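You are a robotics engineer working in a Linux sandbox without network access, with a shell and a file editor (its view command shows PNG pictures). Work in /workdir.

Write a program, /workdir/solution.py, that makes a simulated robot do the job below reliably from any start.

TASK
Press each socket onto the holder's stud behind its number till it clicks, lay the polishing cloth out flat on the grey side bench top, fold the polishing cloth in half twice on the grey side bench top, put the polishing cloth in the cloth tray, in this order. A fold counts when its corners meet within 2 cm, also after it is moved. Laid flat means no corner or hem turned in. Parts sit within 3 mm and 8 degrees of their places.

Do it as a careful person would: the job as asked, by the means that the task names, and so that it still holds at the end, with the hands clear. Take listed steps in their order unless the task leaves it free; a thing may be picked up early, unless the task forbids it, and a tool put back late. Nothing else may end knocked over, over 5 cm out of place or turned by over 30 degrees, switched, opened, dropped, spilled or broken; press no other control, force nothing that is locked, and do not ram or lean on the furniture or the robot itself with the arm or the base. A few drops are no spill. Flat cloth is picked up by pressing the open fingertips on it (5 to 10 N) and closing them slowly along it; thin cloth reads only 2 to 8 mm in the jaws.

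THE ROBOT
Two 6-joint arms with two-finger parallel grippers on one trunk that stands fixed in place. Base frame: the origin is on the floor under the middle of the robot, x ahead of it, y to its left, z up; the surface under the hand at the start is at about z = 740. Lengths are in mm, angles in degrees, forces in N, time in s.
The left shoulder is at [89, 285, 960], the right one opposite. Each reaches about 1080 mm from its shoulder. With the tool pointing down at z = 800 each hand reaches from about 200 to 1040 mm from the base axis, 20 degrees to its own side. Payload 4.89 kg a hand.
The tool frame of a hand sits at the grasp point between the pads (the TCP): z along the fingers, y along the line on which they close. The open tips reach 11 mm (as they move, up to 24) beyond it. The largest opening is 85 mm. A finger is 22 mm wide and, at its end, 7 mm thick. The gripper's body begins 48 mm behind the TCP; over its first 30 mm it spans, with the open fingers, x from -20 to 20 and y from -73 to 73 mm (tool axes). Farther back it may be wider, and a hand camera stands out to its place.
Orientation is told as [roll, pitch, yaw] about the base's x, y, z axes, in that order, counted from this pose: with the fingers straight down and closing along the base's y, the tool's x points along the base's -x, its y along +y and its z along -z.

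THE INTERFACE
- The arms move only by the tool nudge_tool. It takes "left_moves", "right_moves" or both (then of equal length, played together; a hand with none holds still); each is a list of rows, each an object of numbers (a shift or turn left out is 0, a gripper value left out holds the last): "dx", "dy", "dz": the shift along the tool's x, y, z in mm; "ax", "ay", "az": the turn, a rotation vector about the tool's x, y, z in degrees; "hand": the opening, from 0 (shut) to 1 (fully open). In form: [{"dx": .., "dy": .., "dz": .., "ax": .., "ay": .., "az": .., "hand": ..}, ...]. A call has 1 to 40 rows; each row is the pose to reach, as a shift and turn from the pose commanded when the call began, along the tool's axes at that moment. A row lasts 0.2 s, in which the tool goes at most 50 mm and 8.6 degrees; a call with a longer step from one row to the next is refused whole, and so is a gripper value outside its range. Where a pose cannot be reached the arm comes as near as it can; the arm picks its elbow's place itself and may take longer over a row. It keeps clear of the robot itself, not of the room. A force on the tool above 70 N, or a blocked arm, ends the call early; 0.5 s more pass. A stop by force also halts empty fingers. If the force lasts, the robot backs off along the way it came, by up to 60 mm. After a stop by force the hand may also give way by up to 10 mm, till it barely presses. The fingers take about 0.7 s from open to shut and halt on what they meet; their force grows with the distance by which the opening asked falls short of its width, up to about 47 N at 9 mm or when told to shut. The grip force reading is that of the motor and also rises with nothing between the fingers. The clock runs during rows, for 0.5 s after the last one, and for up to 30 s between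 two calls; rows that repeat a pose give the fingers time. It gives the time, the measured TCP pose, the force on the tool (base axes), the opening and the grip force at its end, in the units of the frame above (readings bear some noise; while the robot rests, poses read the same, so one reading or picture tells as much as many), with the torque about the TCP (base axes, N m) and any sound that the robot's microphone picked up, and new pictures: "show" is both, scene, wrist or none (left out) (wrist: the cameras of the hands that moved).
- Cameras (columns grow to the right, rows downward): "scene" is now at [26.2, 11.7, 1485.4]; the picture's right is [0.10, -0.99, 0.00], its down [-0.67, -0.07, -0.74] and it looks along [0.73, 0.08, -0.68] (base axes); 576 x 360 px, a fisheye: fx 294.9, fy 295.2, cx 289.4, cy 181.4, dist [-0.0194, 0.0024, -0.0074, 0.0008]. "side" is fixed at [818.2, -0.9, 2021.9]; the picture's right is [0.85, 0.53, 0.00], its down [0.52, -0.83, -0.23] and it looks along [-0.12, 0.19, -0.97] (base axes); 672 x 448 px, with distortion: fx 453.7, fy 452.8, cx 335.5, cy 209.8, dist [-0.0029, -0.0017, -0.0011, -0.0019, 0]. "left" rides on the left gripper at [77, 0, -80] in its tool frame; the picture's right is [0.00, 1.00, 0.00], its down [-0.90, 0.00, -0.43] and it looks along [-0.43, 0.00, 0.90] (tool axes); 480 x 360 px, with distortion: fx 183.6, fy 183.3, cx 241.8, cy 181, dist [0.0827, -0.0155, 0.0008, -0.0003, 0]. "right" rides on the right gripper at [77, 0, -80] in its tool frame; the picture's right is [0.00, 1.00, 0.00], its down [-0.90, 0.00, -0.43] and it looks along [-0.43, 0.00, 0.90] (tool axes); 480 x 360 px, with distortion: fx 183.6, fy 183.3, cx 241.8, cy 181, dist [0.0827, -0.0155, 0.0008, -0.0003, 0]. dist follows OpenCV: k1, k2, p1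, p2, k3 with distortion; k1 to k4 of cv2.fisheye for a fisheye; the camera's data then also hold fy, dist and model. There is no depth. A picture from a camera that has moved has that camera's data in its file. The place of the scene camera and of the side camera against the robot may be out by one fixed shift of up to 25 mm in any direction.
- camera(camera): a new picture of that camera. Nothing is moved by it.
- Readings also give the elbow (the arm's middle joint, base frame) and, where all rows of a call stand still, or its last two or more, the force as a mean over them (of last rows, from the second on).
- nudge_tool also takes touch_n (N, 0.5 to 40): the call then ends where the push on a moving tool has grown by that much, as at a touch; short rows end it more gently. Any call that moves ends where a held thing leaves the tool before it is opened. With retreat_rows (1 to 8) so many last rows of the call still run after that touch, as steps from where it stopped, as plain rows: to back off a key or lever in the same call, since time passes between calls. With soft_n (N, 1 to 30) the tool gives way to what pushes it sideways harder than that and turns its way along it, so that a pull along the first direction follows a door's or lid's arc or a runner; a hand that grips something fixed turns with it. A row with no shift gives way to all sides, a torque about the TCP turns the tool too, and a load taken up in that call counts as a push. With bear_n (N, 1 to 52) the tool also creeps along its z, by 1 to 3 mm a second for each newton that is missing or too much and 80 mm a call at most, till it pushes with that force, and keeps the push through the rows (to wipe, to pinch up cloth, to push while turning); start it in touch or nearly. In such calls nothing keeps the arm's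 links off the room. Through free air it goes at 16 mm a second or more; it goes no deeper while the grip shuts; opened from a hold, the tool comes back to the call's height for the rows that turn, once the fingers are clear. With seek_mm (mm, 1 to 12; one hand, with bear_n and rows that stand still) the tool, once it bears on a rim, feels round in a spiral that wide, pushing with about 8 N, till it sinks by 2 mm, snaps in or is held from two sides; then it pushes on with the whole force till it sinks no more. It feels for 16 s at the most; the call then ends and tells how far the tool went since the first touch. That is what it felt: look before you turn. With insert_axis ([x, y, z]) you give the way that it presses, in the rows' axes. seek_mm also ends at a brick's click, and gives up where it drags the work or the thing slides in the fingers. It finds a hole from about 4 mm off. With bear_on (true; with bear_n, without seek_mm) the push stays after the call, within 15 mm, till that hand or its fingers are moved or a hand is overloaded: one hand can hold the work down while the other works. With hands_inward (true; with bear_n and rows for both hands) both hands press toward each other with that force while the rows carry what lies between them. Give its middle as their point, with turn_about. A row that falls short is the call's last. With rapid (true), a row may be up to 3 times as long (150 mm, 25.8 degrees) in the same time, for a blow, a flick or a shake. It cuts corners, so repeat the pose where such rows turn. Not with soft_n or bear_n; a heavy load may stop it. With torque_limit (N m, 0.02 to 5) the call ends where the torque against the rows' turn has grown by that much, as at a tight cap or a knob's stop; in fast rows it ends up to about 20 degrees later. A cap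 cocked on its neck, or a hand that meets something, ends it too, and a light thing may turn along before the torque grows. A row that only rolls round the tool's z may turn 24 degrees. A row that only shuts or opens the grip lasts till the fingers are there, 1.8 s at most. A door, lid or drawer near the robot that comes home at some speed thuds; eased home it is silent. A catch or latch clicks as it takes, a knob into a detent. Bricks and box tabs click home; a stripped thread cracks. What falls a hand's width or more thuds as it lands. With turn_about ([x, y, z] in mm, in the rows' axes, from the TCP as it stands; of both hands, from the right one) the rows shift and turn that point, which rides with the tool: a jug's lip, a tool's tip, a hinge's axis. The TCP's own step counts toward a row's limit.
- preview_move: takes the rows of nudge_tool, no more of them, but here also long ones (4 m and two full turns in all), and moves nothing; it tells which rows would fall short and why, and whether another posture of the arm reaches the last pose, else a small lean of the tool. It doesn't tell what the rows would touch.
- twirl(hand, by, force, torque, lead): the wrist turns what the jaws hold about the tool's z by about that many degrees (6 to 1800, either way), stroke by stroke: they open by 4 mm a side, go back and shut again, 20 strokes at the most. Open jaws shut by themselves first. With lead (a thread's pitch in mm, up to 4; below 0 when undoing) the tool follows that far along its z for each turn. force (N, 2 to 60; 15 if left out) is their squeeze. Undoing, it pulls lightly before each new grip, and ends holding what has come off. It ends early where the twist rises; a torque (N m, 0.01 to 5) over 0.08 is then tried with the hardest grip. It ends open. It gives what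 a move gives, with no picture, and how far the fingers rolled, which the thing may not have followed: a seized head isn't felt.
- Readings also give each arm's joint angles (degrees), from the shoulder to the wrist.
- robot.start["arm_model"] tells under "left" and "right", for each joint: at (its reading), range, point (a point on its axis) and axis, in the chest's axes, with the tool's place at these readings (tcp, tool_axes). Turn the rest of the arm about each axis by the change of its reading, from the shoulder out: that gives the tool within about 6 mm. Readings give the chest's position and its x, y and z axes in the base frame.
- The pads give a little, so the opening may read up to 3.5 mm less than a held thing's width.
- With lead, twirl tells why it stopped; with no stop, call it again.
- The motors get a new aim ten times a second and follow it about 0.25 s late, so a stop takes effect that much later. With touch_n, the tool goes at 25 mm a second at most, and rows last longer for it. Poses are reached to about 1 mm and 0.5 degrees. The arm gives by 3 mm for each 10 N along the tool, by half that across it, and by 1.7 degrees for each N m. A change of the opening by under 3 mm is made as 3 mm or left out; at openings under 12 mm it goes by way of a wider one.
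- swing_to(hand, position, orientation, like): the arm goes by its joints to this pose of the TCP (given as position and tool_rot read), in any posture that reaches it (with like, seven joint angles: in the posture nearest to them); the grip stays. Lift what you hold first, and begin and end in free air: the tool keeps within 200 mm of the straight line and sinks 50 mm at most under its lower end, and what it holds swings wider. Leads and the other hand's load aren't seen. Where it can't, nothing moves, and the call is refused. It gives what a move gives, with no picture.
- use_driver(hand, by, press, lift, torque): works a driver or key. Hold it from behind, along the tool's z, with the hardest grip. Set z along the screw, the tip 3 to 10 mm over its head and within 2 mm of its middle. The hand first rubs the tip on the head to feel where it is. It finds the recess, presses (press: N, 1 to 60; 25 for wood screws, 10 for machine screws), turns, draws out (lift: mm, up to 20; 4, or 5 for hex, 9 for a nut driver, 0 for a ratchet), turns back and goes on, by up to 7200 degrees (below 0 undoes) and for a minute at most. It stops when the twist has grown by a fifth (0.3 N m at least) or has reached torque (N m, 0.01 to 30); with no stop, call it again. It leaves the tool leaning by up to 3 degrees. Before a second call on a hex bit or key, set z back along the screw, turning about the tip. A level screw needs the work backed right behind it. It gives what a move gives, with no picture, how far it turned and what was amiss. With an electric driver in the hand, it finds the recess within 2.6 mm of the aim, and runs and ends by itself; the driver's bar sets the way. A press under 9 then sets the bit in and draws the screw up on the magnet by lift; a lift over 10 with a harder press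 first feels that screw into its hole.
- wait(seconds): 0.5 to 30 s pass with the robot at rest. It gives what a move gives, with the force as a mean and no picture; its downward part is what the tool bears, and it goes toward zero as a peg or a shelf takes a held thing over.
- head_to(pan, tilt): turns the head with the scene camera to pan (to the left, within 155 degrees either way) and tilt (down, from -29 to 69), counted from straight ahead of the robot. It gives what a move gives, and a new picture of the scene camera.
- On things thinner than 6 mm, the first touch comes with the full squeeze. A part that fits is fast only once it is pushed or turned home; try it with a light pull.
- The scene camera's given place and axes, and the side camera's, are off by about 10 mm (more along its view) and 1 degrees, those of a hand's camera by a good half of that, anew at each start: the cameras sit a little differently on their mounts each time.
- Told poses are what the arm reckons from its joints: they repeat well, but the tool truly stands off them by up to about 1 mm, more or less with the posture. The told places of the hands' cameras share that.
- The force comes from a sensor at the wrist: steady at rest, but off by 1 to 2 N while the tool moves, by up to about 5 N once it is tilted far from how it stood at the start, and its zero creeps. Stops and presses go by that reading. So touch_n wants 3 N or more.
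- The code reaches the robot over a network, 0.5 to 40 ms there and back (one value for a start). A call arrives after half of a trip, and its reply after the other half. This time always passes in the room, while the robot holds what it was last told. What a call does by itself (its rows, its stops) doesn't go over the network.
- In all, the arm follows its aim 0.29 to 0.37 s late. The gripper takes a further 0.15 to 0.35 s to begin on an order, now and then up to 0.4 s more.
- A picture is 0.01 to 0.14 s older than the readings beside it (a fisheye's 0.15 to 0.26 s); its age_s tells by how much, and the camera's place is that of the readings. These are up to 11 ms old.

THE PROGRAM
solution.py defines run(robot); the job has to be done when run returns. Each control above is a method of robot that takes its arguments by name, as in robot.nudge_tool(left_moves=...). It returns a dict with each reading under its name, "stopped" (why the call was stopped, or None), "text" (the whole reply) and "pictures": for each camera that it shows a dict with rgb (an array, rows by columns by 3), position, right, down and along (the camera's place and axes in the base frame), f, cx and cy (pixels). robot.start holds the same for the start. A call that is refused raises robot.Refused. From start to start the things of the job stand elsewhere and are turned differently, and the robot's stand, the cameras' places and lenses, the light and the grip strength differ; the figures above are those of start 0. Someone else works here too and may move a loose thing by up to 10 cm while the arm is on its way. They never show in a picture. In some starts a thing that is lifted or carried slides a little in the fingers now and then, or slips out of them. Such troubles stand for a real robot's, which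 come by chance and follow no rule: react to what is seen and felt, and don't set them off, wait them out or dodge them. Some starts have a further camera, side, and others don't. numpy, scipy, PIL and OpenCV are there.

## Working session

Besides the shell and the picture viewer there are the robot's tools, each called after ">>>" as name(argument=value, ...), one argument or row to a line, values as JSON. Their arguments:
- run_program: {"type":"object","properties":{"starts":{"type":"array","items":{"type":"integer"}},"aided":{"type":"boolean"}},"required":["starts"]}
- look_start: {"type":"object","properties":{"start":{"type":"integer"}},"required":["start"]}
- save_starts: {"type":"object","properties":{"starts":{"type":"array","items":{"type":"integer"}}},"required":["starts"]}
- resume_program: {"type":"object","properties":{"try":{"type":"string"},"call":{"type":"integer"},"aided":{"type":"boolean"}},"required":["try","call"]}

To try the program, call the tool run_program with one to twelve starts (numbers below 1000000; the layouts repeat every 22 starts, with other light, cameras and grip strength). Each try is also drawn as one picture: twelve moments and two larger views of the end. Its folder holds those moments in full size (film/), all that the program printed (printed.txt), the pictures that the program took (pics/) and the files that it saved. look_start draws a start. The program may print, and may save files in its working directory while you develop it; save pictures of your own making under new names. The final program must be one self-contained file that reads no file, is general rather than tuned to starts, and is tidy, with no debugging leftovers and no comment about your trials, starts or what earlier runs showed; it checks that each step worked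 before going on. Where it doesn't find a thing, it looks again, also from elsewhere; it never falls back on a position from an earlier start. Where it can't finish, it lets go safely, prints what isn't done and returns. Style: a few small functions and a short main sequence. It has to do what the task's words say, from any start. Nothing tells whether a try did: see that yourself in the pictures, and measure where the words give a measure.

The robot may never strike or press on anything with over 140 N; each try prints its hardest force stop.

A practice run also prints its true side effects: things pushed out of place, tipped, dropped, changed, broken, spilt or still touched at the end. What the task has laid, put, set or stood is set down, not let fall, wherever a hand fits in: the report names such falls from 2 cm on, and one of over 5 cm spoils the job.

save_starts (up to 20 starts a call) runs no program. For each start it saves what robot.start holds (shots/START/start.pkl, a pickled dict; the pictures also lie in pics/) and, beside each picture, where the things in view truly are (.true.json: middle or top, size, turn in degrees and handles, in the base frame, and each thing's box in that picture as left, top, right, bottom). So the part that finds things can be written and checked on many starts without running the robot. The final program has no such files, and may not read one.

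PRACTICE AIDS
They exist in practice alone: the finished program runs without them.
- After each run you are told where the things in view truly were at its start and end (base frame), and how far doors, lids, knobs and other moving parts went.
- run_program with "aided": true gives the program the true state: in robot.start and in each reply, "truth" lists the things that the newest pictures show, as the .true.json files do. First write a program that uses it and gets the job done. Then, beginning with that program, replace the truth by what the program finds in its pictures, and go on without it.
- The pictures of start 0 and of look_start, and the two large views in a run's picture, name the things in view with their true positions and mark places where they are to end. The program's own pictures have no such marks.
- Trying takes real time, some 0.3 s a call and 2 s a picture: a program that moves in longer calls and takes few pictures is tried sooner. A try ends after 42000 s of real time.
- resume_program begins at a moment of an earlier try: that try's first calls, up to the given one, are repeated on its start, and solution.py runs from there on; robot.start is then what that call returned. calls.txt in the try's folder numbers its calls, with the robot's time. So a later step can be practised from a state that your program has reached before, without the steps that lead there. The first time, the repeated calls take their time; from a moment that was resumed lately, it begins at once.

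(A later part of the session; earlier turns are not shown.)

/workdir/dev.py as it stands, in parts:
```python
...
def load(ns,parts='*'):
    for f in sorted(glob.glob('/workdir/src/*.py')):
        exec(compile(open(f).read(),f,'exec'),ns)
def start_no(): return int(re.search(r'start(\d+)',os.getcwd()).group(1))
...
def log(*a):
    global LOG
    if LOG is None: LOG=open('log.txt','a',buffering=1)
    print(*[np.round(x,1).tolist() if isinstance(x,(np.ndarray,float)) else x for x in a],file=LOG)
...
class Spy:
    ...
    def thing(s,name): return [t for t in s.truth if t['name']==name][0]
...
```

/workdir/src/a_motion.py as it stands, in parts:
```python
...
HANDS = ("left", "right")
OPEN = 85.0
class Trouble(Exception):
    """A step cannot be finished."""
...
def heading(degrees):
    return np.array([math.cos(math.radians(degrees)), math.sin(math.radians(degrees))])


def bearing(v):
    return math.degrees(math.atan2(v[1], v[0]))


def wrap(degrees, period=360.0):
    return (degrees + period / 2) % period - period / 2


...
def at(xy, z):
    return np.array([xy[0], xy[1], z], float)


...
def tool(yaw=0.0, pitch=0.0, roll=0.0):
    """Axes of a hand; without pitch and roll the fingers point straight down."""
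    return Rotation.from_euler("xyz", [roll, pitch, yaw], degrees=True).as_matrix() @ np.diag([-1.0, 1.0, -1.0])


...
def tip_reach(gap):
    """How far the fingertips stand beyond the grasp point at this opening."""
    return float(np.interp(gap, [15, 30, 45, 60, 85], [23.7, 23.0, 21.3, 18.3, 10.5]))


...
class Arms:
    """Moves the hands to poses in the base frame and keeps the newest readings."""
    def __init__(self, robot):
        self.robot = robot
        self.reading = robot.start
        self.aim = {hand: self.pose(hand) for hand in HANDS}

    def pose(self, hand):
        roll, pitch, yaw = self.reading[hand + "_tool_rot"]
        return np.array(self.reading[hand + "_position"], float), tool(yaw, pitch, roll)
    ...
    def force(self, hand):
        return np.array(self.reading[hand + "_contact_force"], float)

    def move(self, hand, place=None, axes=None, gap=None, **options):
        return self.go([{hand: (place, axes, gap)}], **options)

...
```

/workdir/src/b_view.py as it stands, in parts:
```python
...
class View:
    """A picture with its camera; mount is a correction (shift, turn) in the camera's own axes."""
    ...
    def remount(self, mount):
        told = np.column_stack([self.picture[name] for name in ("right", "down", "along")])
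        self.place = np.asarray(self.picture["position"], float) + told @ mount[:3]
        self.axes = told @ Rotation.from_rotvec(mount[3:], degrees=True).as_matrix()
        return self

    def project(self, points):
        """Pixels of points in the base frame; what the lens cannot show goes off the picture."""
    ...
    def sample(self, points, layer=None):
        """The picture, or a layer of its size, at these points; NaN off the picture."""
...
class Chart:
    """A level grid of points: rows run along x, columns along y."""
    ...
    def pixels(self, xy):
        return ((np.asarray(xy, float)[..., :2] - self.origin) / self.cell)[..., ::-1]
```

View /workdir/pics/a.png

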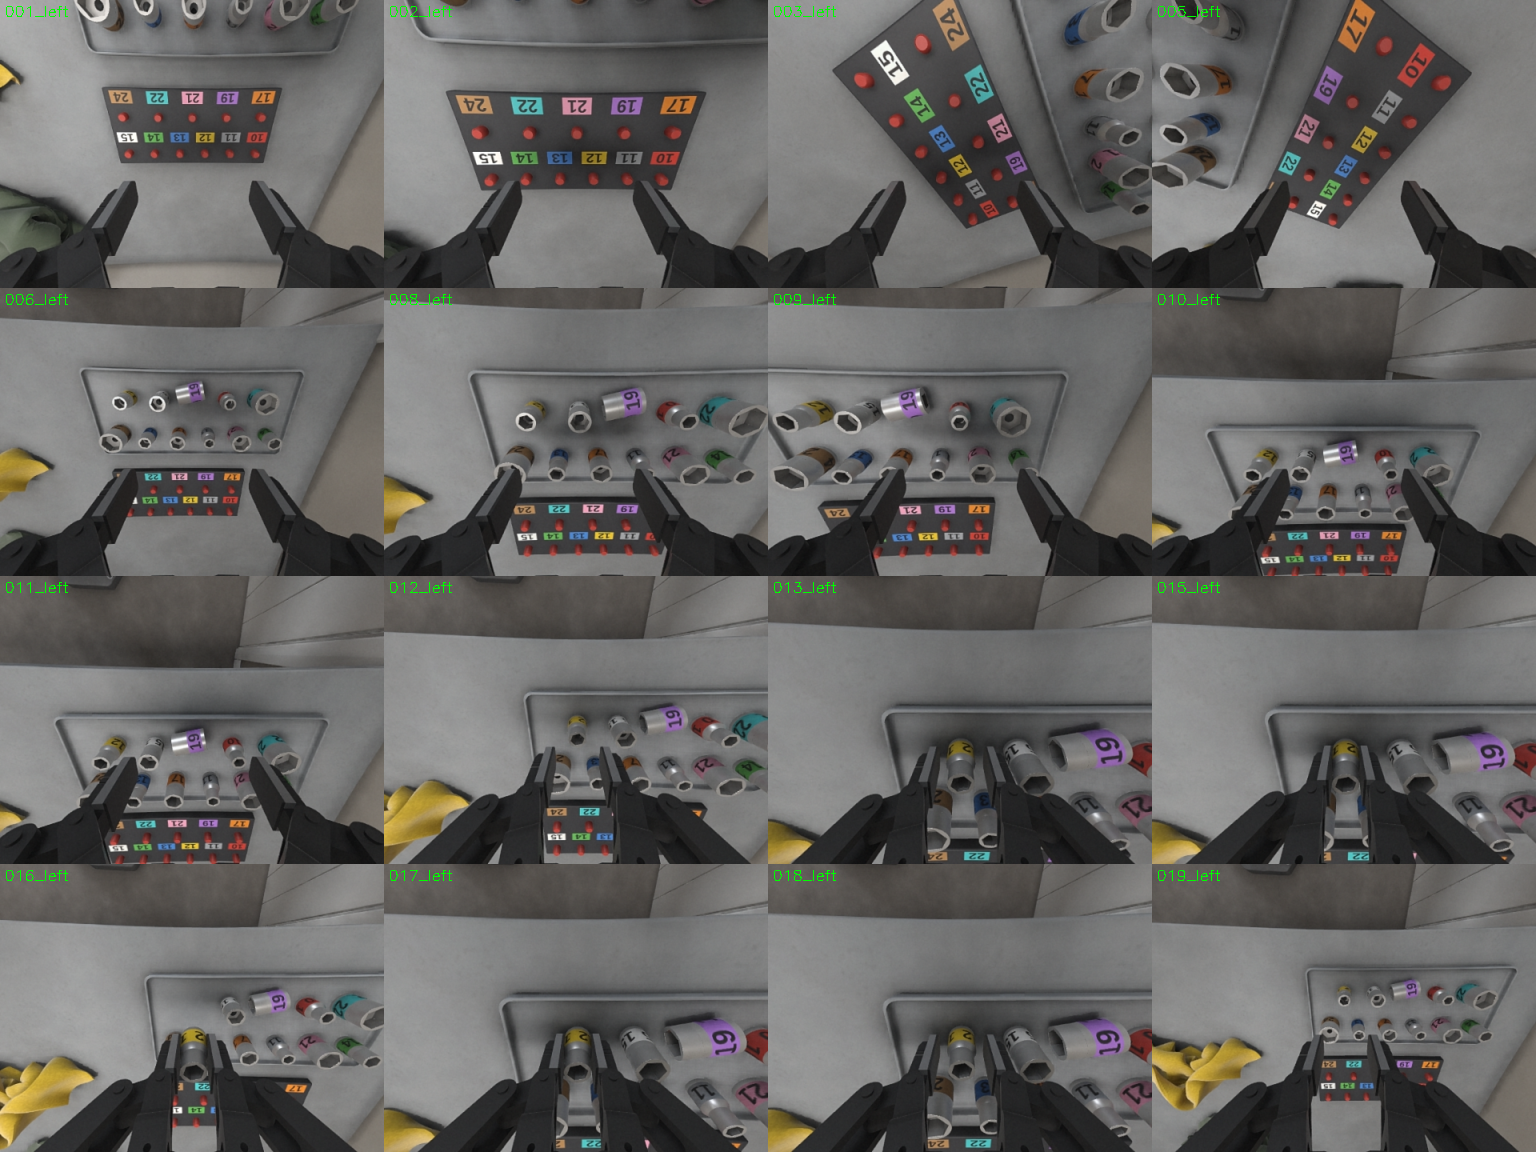

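```bash
cd /workdir && cat > t2.py <<'E'
import dev,json,cv2,numpy as np
dev.load(globals())
def pic(f):
    d=json.load(open(f+'.json')); d['rgb']=cv2.imread(f+'.png')[:,:,::-1]; return d
if __name__=='__main__':
    ims=[]
    for n in (1,2,3,5):
        v=View(pic(f'runs/003_start16/pics/{n:03d}_left'))
        ch=Chart([770,425],np.array([75,140]),750,0.4)
        ims.append(np.nan_to_num(v.sample(ch.points))[:,:,::-1].astype(np.uint8))
    cv2.imwrite('pics/a.png',np.vstack([np.hstack(ims[:2]),np.hstack(ims[2:])]))
    print(json.load(open('runs/003_start16/pics/001_left.json')))
E
python3 t2.py
```

```text
{'position': [693.3, 425.4, 979.4], 'right': [-0.0005, 1.0, -0.0011], 'down': [0.9044, 0.001, 0.4267], 'along': [0.4267, -0.0007, -0.9044], 'f': 183.6, 'cx': 241.8, 'cy': 181.0, 'fy': 183.3, 'dist': [0.0827, -0.0155, 0.0008, -0.0003, 0], 'model': 'radial', 'age_s': 0.015}
```

View /workdir/pics/a.png

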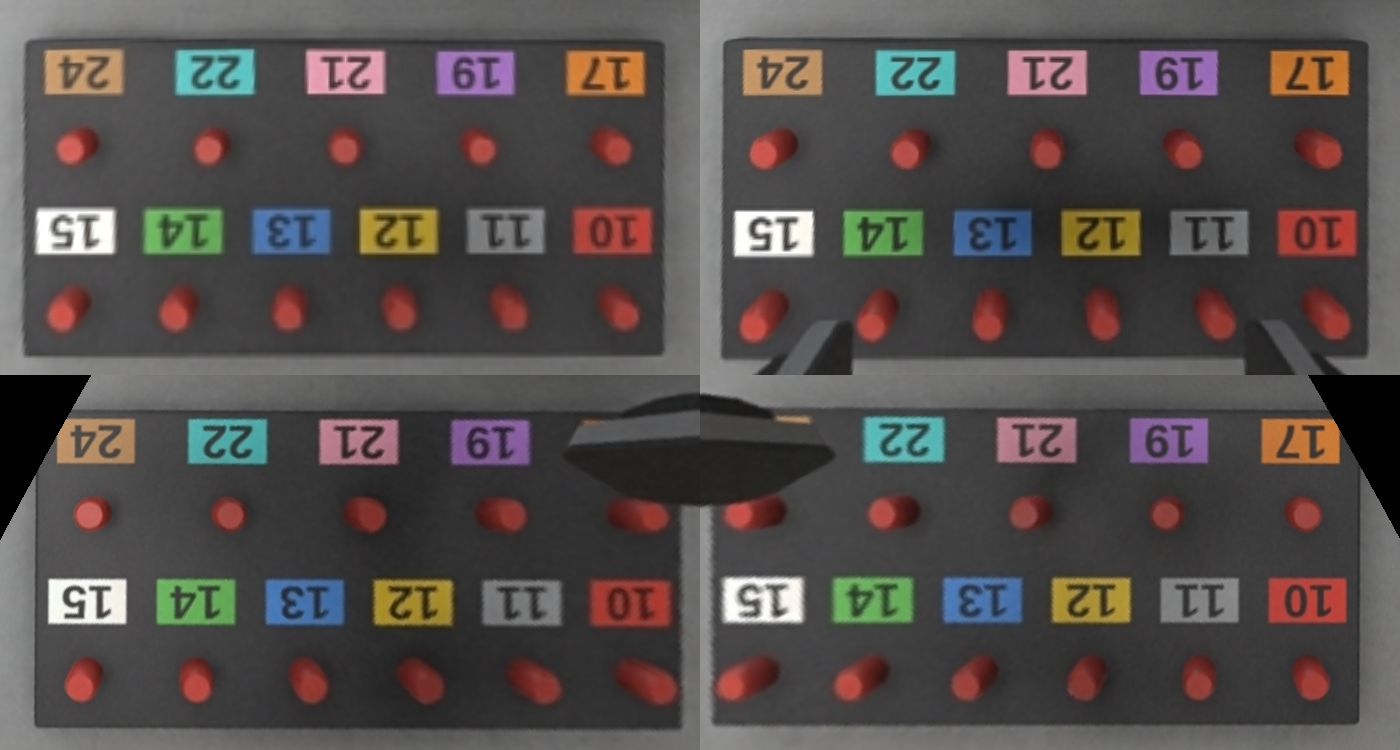

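```bash
cd /workdir && cat > t3.py <<'E'
from t2 import *
ims=[]
for n,c in ((6,600),(8,600),(9,600),(19,600)):
    v=View(pic(f'runs/003_start16/pics/{n:03d}_left'))
    print(v.place)
    ch=Chart([c-10,450],np.array([85,160]),782,0.42)
    ims.append(np.nan_to_num(v.sample(ch.points))[:,:,::-1].astype(np.uint8))
cv2.imwrite('pics/a.png',np.vstack([np.hstack(ims[:2]),np.hstack(ims[2:])]))
E
python3 t3.py
```

```text
[521.9 448.8 979.1]
[523.4 399.1 910.1]
[523.4 501.3 909.1]
[493.1 352.8 979.7]
```

View /workdir/pics/a.png

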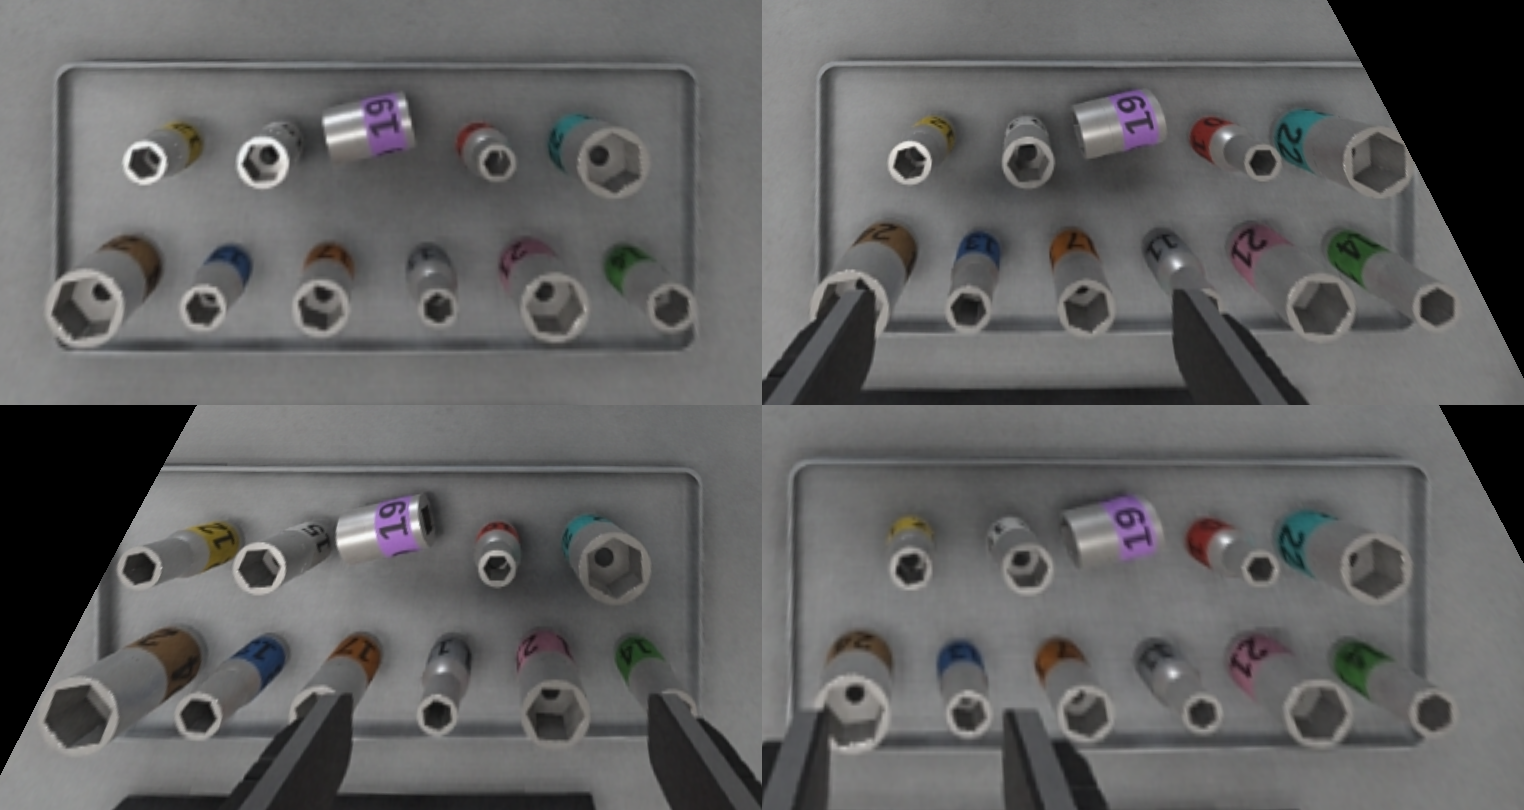

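```bash
cd /workdir && cat > t4.py <<'E'
from t2 import *
def find_labels(view, middle, z, half=230):
    chart = Chart(middle, half, z, 0.5)
    rgb = view.sample(chart.points)
    bright = np.nan_to_num(rgb.max(-1), nan=255)
    plate = cv2.morphologyEx(cv2.GaussianBlur(bright,(0,0),2), cv2.MORPH_OPEN, np.ones((55, 55), np.uint8))
    mask = cv2.morphologyEx((bright > 1.45 * plate + 8).astype(np.uint8), cv2.MORPH_CLOSE, np.ones((5, 5), np.uint8))
    out=[]
    for contour in cv2.findContours(mask, cv2.RETR_EXTERNAL, cv2.CHAIN_APPROX_NONE)[0]:
        hull=cv2.convexHull(contour)
        _, size, _ = cv2.minAreaRect(hull)
        short,long=np.sort(size)*chart.cell
        m=cv2.moments(hull)
        if 15<short<23 and 27<long<37 and m['m00']>0.88*size[0]*size[1]:
            out.append((chart.xy([m['m10']/m['m00'],m['m01']/m['m00']]),short,long))
    return out
V=[View(pic(f'runs/003_start16/pics/{n:03d}_left')) for n in (1,2,3,5)]
M0=np.array([[-50,y] for y in np.linspace(-104,104,5)]+[[13,y] for y in np.linspace(-107,107,6)])
obs=[]
for k,v in enumerate(V):
    L=find_labels(v,[770,425],750); print(k,len(L),np.round(np.mean([l[1:] for l in L],0),1))
    for p,_,_ in L:
        j=np.argmin(np.linalg.norm(M0+[770,425]-p,axis=1)); obs.append((k,j,v.project(at(p,750)[None])[0]))
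def res(x):
    M=x[6:].reshape(11,2); [v.remount(x[:6]) for v in V]
    return np.concatenate([V[k].project(at(M[j]+[770,425],750)[None])[0]-px for k,j,px in obs])
r=optimize.least_squares(res,np.r_[np.zeros(6),M0.ravel()])
print(np.round(r.x[:6],2)); print(np.round(r.x[6:].reshape(11,2),2)); print(r.fun.std())
res(r.x)
ims=[]
for v in V:
    ch=Chart([770,425],np.array([75,140]),762,0.4)
    im=np.nan_to_num(v.sample(ch.points))[:,:,::-1].astype(np.uint8); ims.append(im)
red=np.median([i[:,:,2].astype(float)-i[:,:,1] for i in ims],0); red=np.min([i[:,:,2].astype(float)-i[:,:,1] for i in ims[:2]]+[red],0)
n,lab,st,cen=cv2.connectedComponentsWithStats((red>60).astype(np.uint8))
for s,c in zip(st[1:],cen[1:]): print(np.round(ch.xy(c)-[770,425],1),round(2*np.sqrt(s[4]/np.pi)*0.4,1))
cv2.imwrite('pics/a.png',np.vstack([np.hstack(ims[:2]),np.hstack(ims[2:])]))
E
python3 t4.py
```

```text
0 11 [18.2 31.5]
1 11 [18.2 31.6]
2 10 [18.2 31.7]
3 10 [18.1 31.7]
[ 6.44 -4.21  3.33  0.04 -1.83  5.42]
[[ -59.94  -96.91]
 [ -54.89  -46.58]
 [ -49.72    4.18]
 [ -44.41   55.22]
 [ -39.    105.78]
 [   1.33 -106.77]
 [   5.63  -64.97]
 [   9.97  -23.14]
 [  14.3    18.83]
 [  18.59   60.79]
 [  23.02  102.71]]
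0.18431503650681513
[-56.6  -6.8] 0.5
[-51.6  -3.2] 0.6
[-49.8  -3.6] 0.8
[-44.8  91.3] 4.6
[-42.6  98.2] 3.2
[-44.8 110.6] 3.1
[-38.5 110.5] 5.1
[-37.2 100.4] 3.6
[-33.7 -97.7] 11.4
[-36.3  89.8] 1.0
[-28.6 -48.3] 10.8
[-23.7   1.3] 10.5
[-18.3  50.8] 10.7
[-13.3 100.6] 11.7
[17. 97.] 17.7
[14.9 91.4] 5.0
[  25.7 -106.9] 12.5
[ 30.1 -66.2] 11.8
[ 34.3 -25.4] 11.8
[38.6 15.5] 11.2
[42.8 56.4] 11.5
[47.2 97.4] 12.3
```

```bash
cd /workdir && sed -i 's|return np.concatenate(\[V\[k\].project(at(M\[j\]+\[770,425\],750)\[None\])\[0\]-px for k,j,px in obs\])|return np.concatenate([V[k].project(at(M[j]+[770,425],750)[None])[0]-px for k,j,px in obs]+[[10*(M[0,0]-M[4,0]+M[5,0]-M[10,0])]])|' t4.py && python3 t4.py
```

```text
0 11 [18.2 31.5]
1 11 [18.2 31.6]
2 10 [18.2 31.7]
3 10 [18.1 31.7]
[-1.54 -4.34  3.17  0.1   0.66  0.07]
[[ -49.7  -102.55]
 [ -49.85  -51.95]
 [ -49.92   -0.9 ]
 [ -49.89   50.43]
 [ -49.7   101.3 ]
 [  12.3  -106.06]
 [  12.27  -64.01]
 [  12.28  -21.93]
 [  12.26   20.26]
 [  12.21   62.45]
 [  12.3   104.6 ]]
0.1841980540658167
[-54.   86.3] 4.6
[-55.9 105.6] 3.1
[-55.5  94.5] 2.0
[-50.9  92.8] 2.5
[-49.7 106. ] 5.0
[-51.   -8.7] 0.9
[-47.4  96. ] 3.5
[-45.3  85.8] 1.0
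[-45.4  99.4] 0.6
[ -23.5 -100.6] 11.5
[-23.5 -50.9] 10.8
[-23.7  -1.1] 10.5
[-23.6  98.8] 11.6
[-23.5  48.7] 10.7
[ 6.9 98.3] 17.5
[ 5.4 92.5] 5.0
[  36.6 -103.7] 12.6
[ 36.8 -62.8] 11.8
[ 36.7 -21.7] 11.8
[36.7 19.5] 11.2
[36.7 60.5] 11.5
[ 36.9 101.7] 12.2
```

```bash
cd /workdir && python3 - <<'E'
s=open('src/a_motion.py').read()
s=s.replace('''        self.aim = {hand: self.pose(hand) for hand in HANDS}

''','''        self.aim = {hand: self.pose(hand) for hand in HANDS}
        self.mount = np.zeros(6)

''')
s=s.replace('''    def move(self, hand, place=None''','''    def heard(self, sound):
        return sound in self.reading["text"]

    def look(self, place=None, axes=None, gap=None):
        """Takes a picture with the left hand's camera, from this pose of the hand."""
        self.move("left", place, axes, gap, hold=1)
        return View(self.robot.camera(camera="left")["pictures"]["left"], self.mount)

    def move(self, hand, place=None''')
open('src/a_motion.py','w').write(s)
E
cat > src/c_holder.py <<'E'


# ---------------------------------------------------------------- the holder

# Middles of the number labels on the holder's plate; each stud stands straight behind its label.
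LABELS = {**{number: (12.3, y) for number, y in zip((10, 11, 12, 13, 14, 15), np.linspace(105.3, -105.3, 6))},
          **{number: (-49.8, y) for number, y in zip((17, 19, 21, 22, 24), np.linspace(102, -102, 5))}}
STUD_BEHIND = 27.5
PLATE = 12.0


def tint(rgb):
    """A colour without its brightness."""
    return rgb / (rgb.sum(-1, keepdims=True) + 1e-6)


def paint(samples):
    """The ground colour among samples of a patch with dark print on it."""
    samples = samples.reshape(-1, 3)
    samples = samples[np.isfinite(samples[:, 0])]
    if len(samples) == 0:
        return np.zeros(3)
    bright = samples.max(1)
    return np.median(samples[bright >= np.median(bright)], 0)


def find_labels(view, z):
    """Label-sized bright patches as (middle, direction of the long side, colour)."""
    chart = Chart(view.place[:2], min(1.3 * (view.place[2] - z), 420), z, 0.6)
    rgb = view.sample(chart.points)
    bright = np.nan_to_num(rgb.max(-1), nan=255)
    ground = cv2.morphologyEx(cv2.GaussianBlur(bright, (0, 0), 2), cv2.MORPH_OPEN, np.ones((45, 45), np.uint8))
    mask = cv2.morphologyEx((bright > 1.45 * ground + 8).astype(np.uint8), cv2.MORPH_CLOSE, np.ones((5, 5), np.uint8))
    labels = []
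    for contour in cv2.findContours(mask, cv2.RETR_LIST, cv2.CHAIN_APPROX_NONE)[0]:
        hull = cv2.convexHull(contour)
        box = cv2.minAreaRect(hull)
        short, long = np.sort(box[1]) * chart.cell
        moments = cv2.moments(hull)
        if 15 < short < 22 and 28 < long < 36 and moments["m00"] > 0.86 * box[1][0] * box[1][1]:
            corners = chart.xy(cv2.boxPoints(box))
            side = max(corners[1] - corners[0], corners[2] - corners[1], key=np.linalg.norm)
            inside = cv2.fillConvexPoly(np.zeros_like(mask), hull, 1) > 0
            labels.append((chart.xy(np.array([moments["m10"], moments["m01"]]) / moments["m00"]), bearing(side), paint(rgb[inside])))
    return labels


class Holder:
    """Where the holder stands, and the colours of its labels."""

    def __init__(self, z):
        self.z = z
        self.pose = None
        self.colours = {}

    def place(self, local, pose=None):
        x, y, yaw = self.pose if pose is None else pose
        return np.array([x, y]) + local[0] * heading(yaw) + local[1] * heading(yaw + 90)

    def stud(self, number):
        return self.place(np.add(LABELS[number], (STUD_BEHIND, 0)))

    def match(self, view, least):
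        """Fits the holder to the labels in a picture. Gives {number: label}, empty if too few fit."""
        labels = find_labels(view, self.z)
        best = {}
        for (middle, side, _), local, flip in itertools.product(labels, LABELS.values(), (90, -90)):
            pose = np.append(middle - self.place(local, (0, 0, side + flip)), wrap(side + flip))
            pairs = self._pair(labels, pose, 10)
            if len(pairs) > len(best):
                best, guess = pairs, pose
        if len(best) < least:
            return {}
        def misses(pose):
            return np.concatenate([self.place(LABELS[number], pose) - label[0] for number, label in best.items()])
        self.pose = optimize.least_squares(misses, guess, loss="soft_l1", f_scale=0.4).x
        return best

    def _pair(self, labels, pose, within):
        return {number: label for number, local in LABELS.items() for label in labels
                if math.dist(self.place(local, pose), label[0]) < within
                and np.abs(tint(label[2]) - tint(self.colours.get(number, label[2]))).max() < 0.06}


def find_holder(arms, z):
    holder = Holder(z + PLATE)
    for height, spot in itertools.product((230, 300), ((770, 360), (770, 150), (900, 360), (600, 360), (770, -100))):
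        pairs = holder.match(arms.look(at(spot, z + height), tool(), OPEN), 9)
        if pairs:
            return holder
    raise Trouble("the socket holder was not found")


def calibrate(arms, holder):
    """Finds how the left camera sits on its hand, from views of the labels; notes their colours."""
    views = []
    for x, y, height, yaw in ((0, 0, 150, 0), (30, 60, 100, 0), (0, 20, 140, 75), (10, -70, 90, 0), (0, -20, 140, -75), (20, 0, 110, 0)):
        view = arms.look(at(holder.pose[:2] + (x, y), holder.z + height), tool(yaw))
        pairs = holder.match(view, 7)
        views.append((view, {number: view.project(at(label[0], holder.z)[None])[0] for number, label in pairs.items()}, holder.pose, pairs))
    views = [seen for seen in views if seen[1]]
    def misses(x):
        return np.concatenate([(view.remount(x[:6]).project(np.array([at(holder.place(LABELS[number], x[6:]), holder.z) for number in pixels]))
                                - list(pixels.values())).ravel() for view, pixels, _, _ in views])
    if len(views) < 5:
        return False
    fit = optimize.least_squares(misses, np.append(arms.mount, holder.pose))
    if fit.fun.std() > 1.0:
        return False
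    arms.mount, holder.pose = fit.x[:6], fit.x[6:]
    holder.colours = {number: np.median([pairs[number][2] for *_, pairs in views if number in pairs], 0) for number in LABELS}
    holder.fit = fit
    return True


def feel_plate(arms, holder):
    """Touches a label with the shut fingers to learn the plate's height."""
    spot = holder.place(LABELS[21])
    axes = tool(wrap(holder.pose[2] + 90, 180))
    arms.move("left", at(spot, holder.z + 45), axes, 0, hold=3)
    if arms.move("left", at(spot, holder.z + 5), step=2, touch_n=4):
        raise Trouble("the holder's plate was not felt")
    holder.z = arms.pose("left")[0][2] - tip_reach(0) + 0.3 * arms.force("left")[2]
    arms.move("left", at(spot, holder.z + 80))
E
cat > solution.py <<'E'
import sys; sys.path.insert(0,'/workdir')
import dev; dev.load(globals())
from dev import log
NAMES=dict(zip((10,11,12,13,14,15,17,19,21,22,24),'ten eleven twelve thirteen fourteen fifteen seventeen nineteen twenty-one twenty-two twenty-four'.split()))
def run(robot):
    robot=dev.Spy(robot); arms=Arms(robot)
    holder=find_holder(arms,740); log('holder',holder.pose)
    feel_plate(arms,holder); log('z',holder.z)
    log('cal',calibrate(arms,holder),arms.mount,holder.pose,str(holder.fit.fun.std()),robot.thing('socket holder'))
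    log(holder.colours)
    mid=holder.pose[:2]+[-170,25]
    for d in ((20,-60),(20,60),(60,0)): arms.look(at(mid+d,900),tool())
    T={t['name']:t for t in robot.truth}
    v=dev.start_no()%4
    for n in LABELS:
        t=T[NAMES[n]+' millimetre socket']; c=np.array(t['centre'][:2]); D=t['size'][0]
        if t['tilt']>10: continue
        arms.look(at(c+[77,0],835),tool(),D+12)
        arms.look(at(c,825),tool())
        arms.move('left',at(c,782),step=20)
        arms.move('left',gap=0)
        arms.move('left',at(c,838),step=30)
        view=arms.look(at(holder.stud(n),838)); p=holder.match(view,3); log('holder',len(p),holder.pose)
        arms.move('left',at(holder.stud(n),806),step=20,hold=1)
        if v==0:
            arms.move('left',at(holder.stud(n),775),step=2,touch_n=6)
            arms.move('left',hold=8,bear_n=50,show='wrist')
        if v==1:
            arms.move('left',hold=1,bear_n=50,seek_mm=4,show='wrist')
        if v==2:
            arms.move('left',hold=6,bear_n=8)
            arms.move('left',hold=6,bear_n=30)
            arms.move('left',hold=6,bear_n=50,show='wrist')
        if v==3:
            arms.move('left',at(holder.stud(n),770),step=2,touch_n=40,show='wrist')
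        arms.move('left',gap=D+8)
        arms.move('left',at(holder.stud(n),840),step=25)
    arms.look(at(holder.pose[:2],900),tool(),85)
E
```

```text
(no output)
```

>>> run_program(
  starts=[0,1,2,3],
  aided=true,
)

```text
start 0: the program ran to its end; ended at 237 s after 179 calls; force stops 7, the hardest at 114 N; side effects: none; picture: runs/010_start0/film.png
truly, at the start (base frame, mm): ten millimetre socket middle [620.0, 449.0, 763.0], turned -90.0 degrees; eleven millimetre socket middle [680.0, 425.0, 763.0], turned -53.0 degrees; twelve millimetre socket middle [620.0, 303.0, 763.0], turned -16.0 degrees; thirteen millimetre socket middle [680.0, 328.0, 763.0], turned 21.0 degrees; fourteen millimetre socket middle [680.0, 522.0, 763.0], turned 58.0 degrees; fifteen millimetre socket middle [620.0, 352.0, 763.0], turned 95.0 degrees; seventeen millimetre socket middle [680.0, 376.0, 763.0], turned 132.0 degrees; nineteen millimetre socket middle [620.0, 400.0, 763.0], turned 169.0 degrees; twenty-one millimetre socket middle [680.0, 473.0, 763.0], turned -154.0 degrees; twenty-two millimetre socket middle [620.0, 497.0, 763.0], turned -117.0 degrees; twenty-four millimetre socket middle [680.0, 279.0, 763.0], turned -80.0 degrees; polishing cloth middle [750.0, 10.0, 762.0], its own corners [[759.0, 138.0, 741.0], [739.0, 18.0, 741.0], [696.0, -113.0, 747.0], [755.0, -94.0, 783.0]], 19% lying open; grey side bench top top [863.0, 95.0, 740.0], turned -90.0 degrees; cloth tray inside top [719.0, -251.0, 744.0], turned -113.0 degrees; cloth tray middle [719.0, -251.0, 757.0], turned -113.0 degrees; draining pan middle [650.0, 400.0, 746.0], turned -90.0 degrees
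truly, at the end (base frame, mm): ten millimetre socket middle [853.0, 479.0, 771.0], turned -90.0 degrees; eleven millimetre socket middle [853.0, 437.0, 771.0], turned -48.0 degrees; twelve millimetre socket middle [853.0, 395.0, 771.0], turned -15.0 degrees; thirteen millimetre socket middle [855.0, 353.0, 773.0], turned 15.0 degrees; fourteen millimetre socket middle [680.0, 522.0, 763.0], turned 58.0 degrees; fifteen millimetre socket middle [854.0, 269.0, 771.0], turned 104.0 degrees; seventeen millimetre socket middle [791.0, 475.0, 771.0], turned 132.0 degrees; nineteen millimetre socket middle [791.0, 424.0, 771.0], turned 169.0 degrees; twenty-one millimetre socket middle [765.0, 409.0, 771.0], turned -149.0 degrees; twenty-two millimetre socket middle [620.0, 497.0, 763.0], turned -117.0 degrees; twenty-four millimetre socket middle [792.0, 271.0, 771.0], turned -80.0 degrees; polishing cloth middle [750.0, 10.0, 762.0], its own corners [[759.0, 138.0, 741.0], [739.0, 18.0, 741.0], [696.0, -113.0, 747.0], [755.0, -94.0, 783.0]], 19% lying open; grey side bench top top [863.0, 95.0, 740.0], turned -90.0 degrees; cloth tray inside top [719.0, -251.0, 744.0], turned -113.0 degrees; socket holder middle [813.0, 373.0, 751.0], turned -90.0 degrees; draining pan middle [650.0, 400.0, 746.0], turned -90.0 degrees

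start 1: the program ran to its end; ended at 262 s after 155 calls; force stops 0; side effects: none; picture: runs/010_start1/film.png
truly, at the start (base frame, mm): ten millimetre socket middle [670.0, 499.0, 763.0], turned -90.0 degrees; eleven millimetre socket middle [730.0, 475.0, 763.0], turned -53.0 degrees; twelve millimetre socket middle [670.0, 353.0, 763.0], turned -16.0 degrees; thirteen millimetre socket middle [748.0, 382.0, 755.0], turned 107.0 degrees; fourteen millimetre socket middle [730.0, 572.0, 763.0], turned 58.0 degrees; fifteen millimetre socket middle [670.0, 402.0, 763.0], turned 95.0 degrees; seventeen millimetre socket middle [730.0, 426.0, 763.0], turned 132.0 degrees; nineteen millimetre socket middle [670.0, 450.0, 763.0], turned 169.0 degrees; twenty-one millimetre socket middle [730.0, 523.0, 763.0], turned -154.0 degrees; twenty-two millimetre socket middle [670.0, 547.0, 763.0], turned -117.0 degrees; twenty-four millimetre socket middle [730.0, 329.0, 763.0], turned -80.0 degrees; polishing cloth middle [800.0, 58.0, 760.0], its own corners [[809.0, 188.0, 741.0], [790.0, 68.0, 741.0], [742.0, -65.0, 741.0], [789.0, -46.0, 752.0]], 20% lying open; grey side bench top top [913.0, 145.0, 740.0], turned -90.0 degrees; cloth tray inside top [772.0, -231.0, 744.0], turned -77.0 degrees; cloth tray middle [772.0, -231.0, 757.0], turned -77.0 degrees; draining pan middle [700.0, 450.0, 746.0], turned -90.0 degrees
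truly, at the end (base frame, mm): ten millimetre socket middle [910.0, 530.0, 771.0], turned -90.0 degrees; eleven millimetre socket middle [910.0, 488.0, 771.0], turned -53.0 degrees; twelve millimetre socket middle [911.0, 445.0, 774.0], turned -14.0 degrees; thirteen millimetre socket middle [746.0, 381.0, 755.0], turned -164.0 degrees; fourteen millimetre socket middle [730.0, 572.0, 763.0], turned 58.0 degrees; fifteen millimetre socket middle [910.0, 320.0, 771.0], turned 102.0 degrees; seventeen millimetre socket middle [848.0, 527.0, 771.0], turned 132.0 degrees; nineteen millimetre socket middle [848.0, 476.0, 771.0], turned 169.0 degrees; twenty-one millimetre socket middle [848.0, 425.0, 771.0], turned -154.0 degrees; twenty-two millimetre socket middle [670.0, 547.0, 763.0], turned -117.0 degrees; twenty-four millimetre socket middle [848.0, 323.0, 771.0], turned -79.0 degrees; polishing cloth middle [800.0, 58.0, 760.0], its own corners [[809.0, 188.0, 741.0], [790.0, 68.0, 741.0], [742.0, -65.0, 741.0], [789.0, -46.0, 752.0]], 20% lying open; grey side bench top top [913.0, 145.0, 740.0], turned -90.0 degrees; cloth tray inside top [772.0, -231.0, 744.0], turned -77.0 degrees; socket holder middle [870.0, 425.0, 751.0], turned -90.0 degrees; draining pan middle [700.0, 450.0, 746.0], turned -90.0 degrees

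start 2: the program ran to its end; ended at 257 s after 190 calls; force stops 0; side effects: none; picture: runs/010_start2/film.png
truly, at the start (base frame, mm): ten millimetre socket middle [620.0, 499.0, 763.0], turned -90.0 degrees; eleven millimetre socket middle [680.0, 475.0, 763.0], turned -53.0 degrees; twelve millimetre socket middle [620.0, 353.0, 763.0], turned -16.0 degrees; thirteen millimetre socket middle [680.0, 378.0, 763.0], turned 21.0 degrees; fourteen millimetre socket middle [680.0, 572.0, 763.0], turned 58.0 degrees; fifteen millimetre socket middle [620.0, 402.0, 763.0], turned 95.0 degrees; seventeen millimetre socket middle [680.0, 426.0, 763.0], turned 132.0 degrees; nineteen millimetre socket middle [620.0, 450.0, 763.0], turned 169.0 degrees; twenty-one millimetre socket middle [680.0, 523.0, 763.0], turned -154.0 degrees; twenty-two millimetre socket middle [620.0, 547.0, 763.0], turned -117.0 degrees; twenty-four millimetre socket middle [680.0, 329.0, 763.0], turned -80.0 degrees; polishing cloth middle [742.0, 70.0, 763.0], its own corners [[759.0, 188.0, 741.0], [739.0, 68.0, 741.0], [687.0, -33.0, 779.0], [702.0, 130.0, 750.0]], 20% lying open; grey side bench top top [863.0, 145.0, 740.0], turned -90.0 degrees; cloth tray inside top [733.0, -155.0, 744.0], turned -94.0 degrees; cloth tray middle [733.0, -155.0, 757.0], turned -94.0 degrees; draining pan middle [650.0, 450.0, 746.0], turned -90.0 degrees
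truly, at the end (base frame, mm): ten millimetre socket middle [861.0, 531.0, 771.0], turned -90.0 degrees; eleven millimetre socket middle [861.0, 489.0, 771.0], turned -55.0 degrees; twelve millimetre socket middle [861.0, 447.0, 771.0], turned -12.0 degrees; thirteen millimetre socket middle [863.0, 408.0, 775.0], turned 20.0 degrees; fourteen millimetre socket middle [680.0, 572.0, 763.0], turned 58.0 degrees; fifteen millimetre socket middle [864.0, 322.0, 775.0], turned 102.0 degrees; seventeen millimetre socket middle [799.0, 528.0, 771.0], turned 131.0 degrees; nineteen millimetre socket middle [662.0, 386.0, 763.0], turned 168.0 degrees; twenty-one millimetre socket middle [799.0, 426.0, 771.0], turned -153.0 degrees; twenty-two millimetre socket middle [620.0, 547.0, 763.0], turned -117.0 degrees; twenty-four millimetre socket middle [799.0, 324.0, 771.0], turned -79.0 degrees; polishing cloth middle [742.0, 70.0, 763.0], its own corners [[759.0, 188.0, 741.0], [739.0, 68.0, 741.0], [687.0, -33.0, 779.0], [702.0, 130.0, 750.0]], 20% lying open; grey side bench top top [863.0, 145.0, 740.0], turned -90.0 degrees; cloth tray inside top [733.0, -155.0, 744.0], turned -94.0 degrees; socket holder middle [821.0, 426.0, 751.0], turned -90.0 degrees; draining pan middle [650.0, 450.0, 746.0], turned -90.0 degrees

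start 3: the program ran to its end; ended at 235 s after 168 calls; force stops 0; side effects: none; picture: runs/010_start3/film.png
truly, at the start (base frame, mm): ten millimetre socket middle [620.0, 399.0, 763.0], turned -90.0 degrees; eleven millimetre socket middle [680.0, 375.0, 763.0], turned -53.0 degrees; twelve millimetre socket middle [620.0, 253.0, 763.0], turned -16.0 degrees; thirteen millimetre socket middle [680.0, 278.0, 763.0], turned 21.0 degrees; fourteen millimetre socket middle [680.0, 472.0, 763.0], turned 58.0 degrees; fifteen millimetre socket middle [620.0, 302.0, 763.0], turned 95.0 degrees; seventeen millimetre socket middle [680.0, 326.0, 763.0], turned 132.0 degrees; nineteen millimetre socket middle [620.0, 350.0, 763.0], turned 169.0 degrees; twenty-one millimetre socket middle [680.0, 423.0, 763.0], turned -154.0 degrees; twenty-two millimetre socket middle [620.0, 447.0, 763.0], turned -117.0 degrees; twenty-four millimetre socket middle [680.0, 229.0, 763.0], turned -80.0 degrees; polishing cloth middle [750.0, -42.0, 760.0], its own corners [[759.0, 88.0, 741.0], [740.0, -32.0, 741.0], [692.0, -165.0, 741.0], [739.0, -146.0, 752.0]], 20% lying open; grey side bench top top [863.0, 45.0, 740.0], turned -90.0 degrees; cloth tray inside top [737.0, -315.0, 744.0], turned -102.0 degrees; draining pan middle [650.0, 350.0, 746.0], turned -90.0 degrees; cloth tray middle [737.0, -315.0, 757.0], turned -102.0 degrees
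truly, at the end (base frame, mm): ten millimetre socket middle [832.0, 426.0, 771.0], turned -95.0 degrees; eleven millimetre socket middle [861.0, 388.0, 771.0], turned -53.0 degrees; twelve millimetre socket middle [862.0, 346.0, 774.0], turned -13.0 degrees; thirteen millimetre socket middle [864.0, 303.0, 775.0], turned 21.0 degrees; fourteen millimetre socket middle [680.0, 472.0, 763.0], turned 58.0 degrees; fifteen millimetre socket middle [860.0, 220.0, 771.0], turned 95.0 degrees; seventeen millimetre socket middle [799.0, 427.0, 771.0], turned 132.0 degrees; nineteen millimetre socket middle [799.0, 376.0, 771.0], turned 169.0 degrees; twenty-one millimetre socket middle [798.0, 325.0, 771.0], turned -154.0 degrees; twenty-two millimetre socket middle [620.0, 447.0, 763.0], turned -117.0 degrees; twenty-four millimetre socket middle [798.0, 223.0, 771.0], turned -80.0 degrees; polishing cloth middle [750.0, -42.0, 760.0], its own corners [[759.0, 88.0, 741.0], [740.0, -32.0, 741.0], [692.0, -165.0, 741.0], [739.0, -146.0, 752.0]], 20% lying open; grey side bench top top [863.0, 45.0, 740.0], turned -90.0 degrees; cloth tray inside top [737.0, -315.0, 744.0], turned -102.0 degrees; socket holder middle [820.0, 325.0, 751.0], turned -90.0 degrees; draining pan middle [650.0, 350.0, 746.0], turned -90.0 degrees
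```

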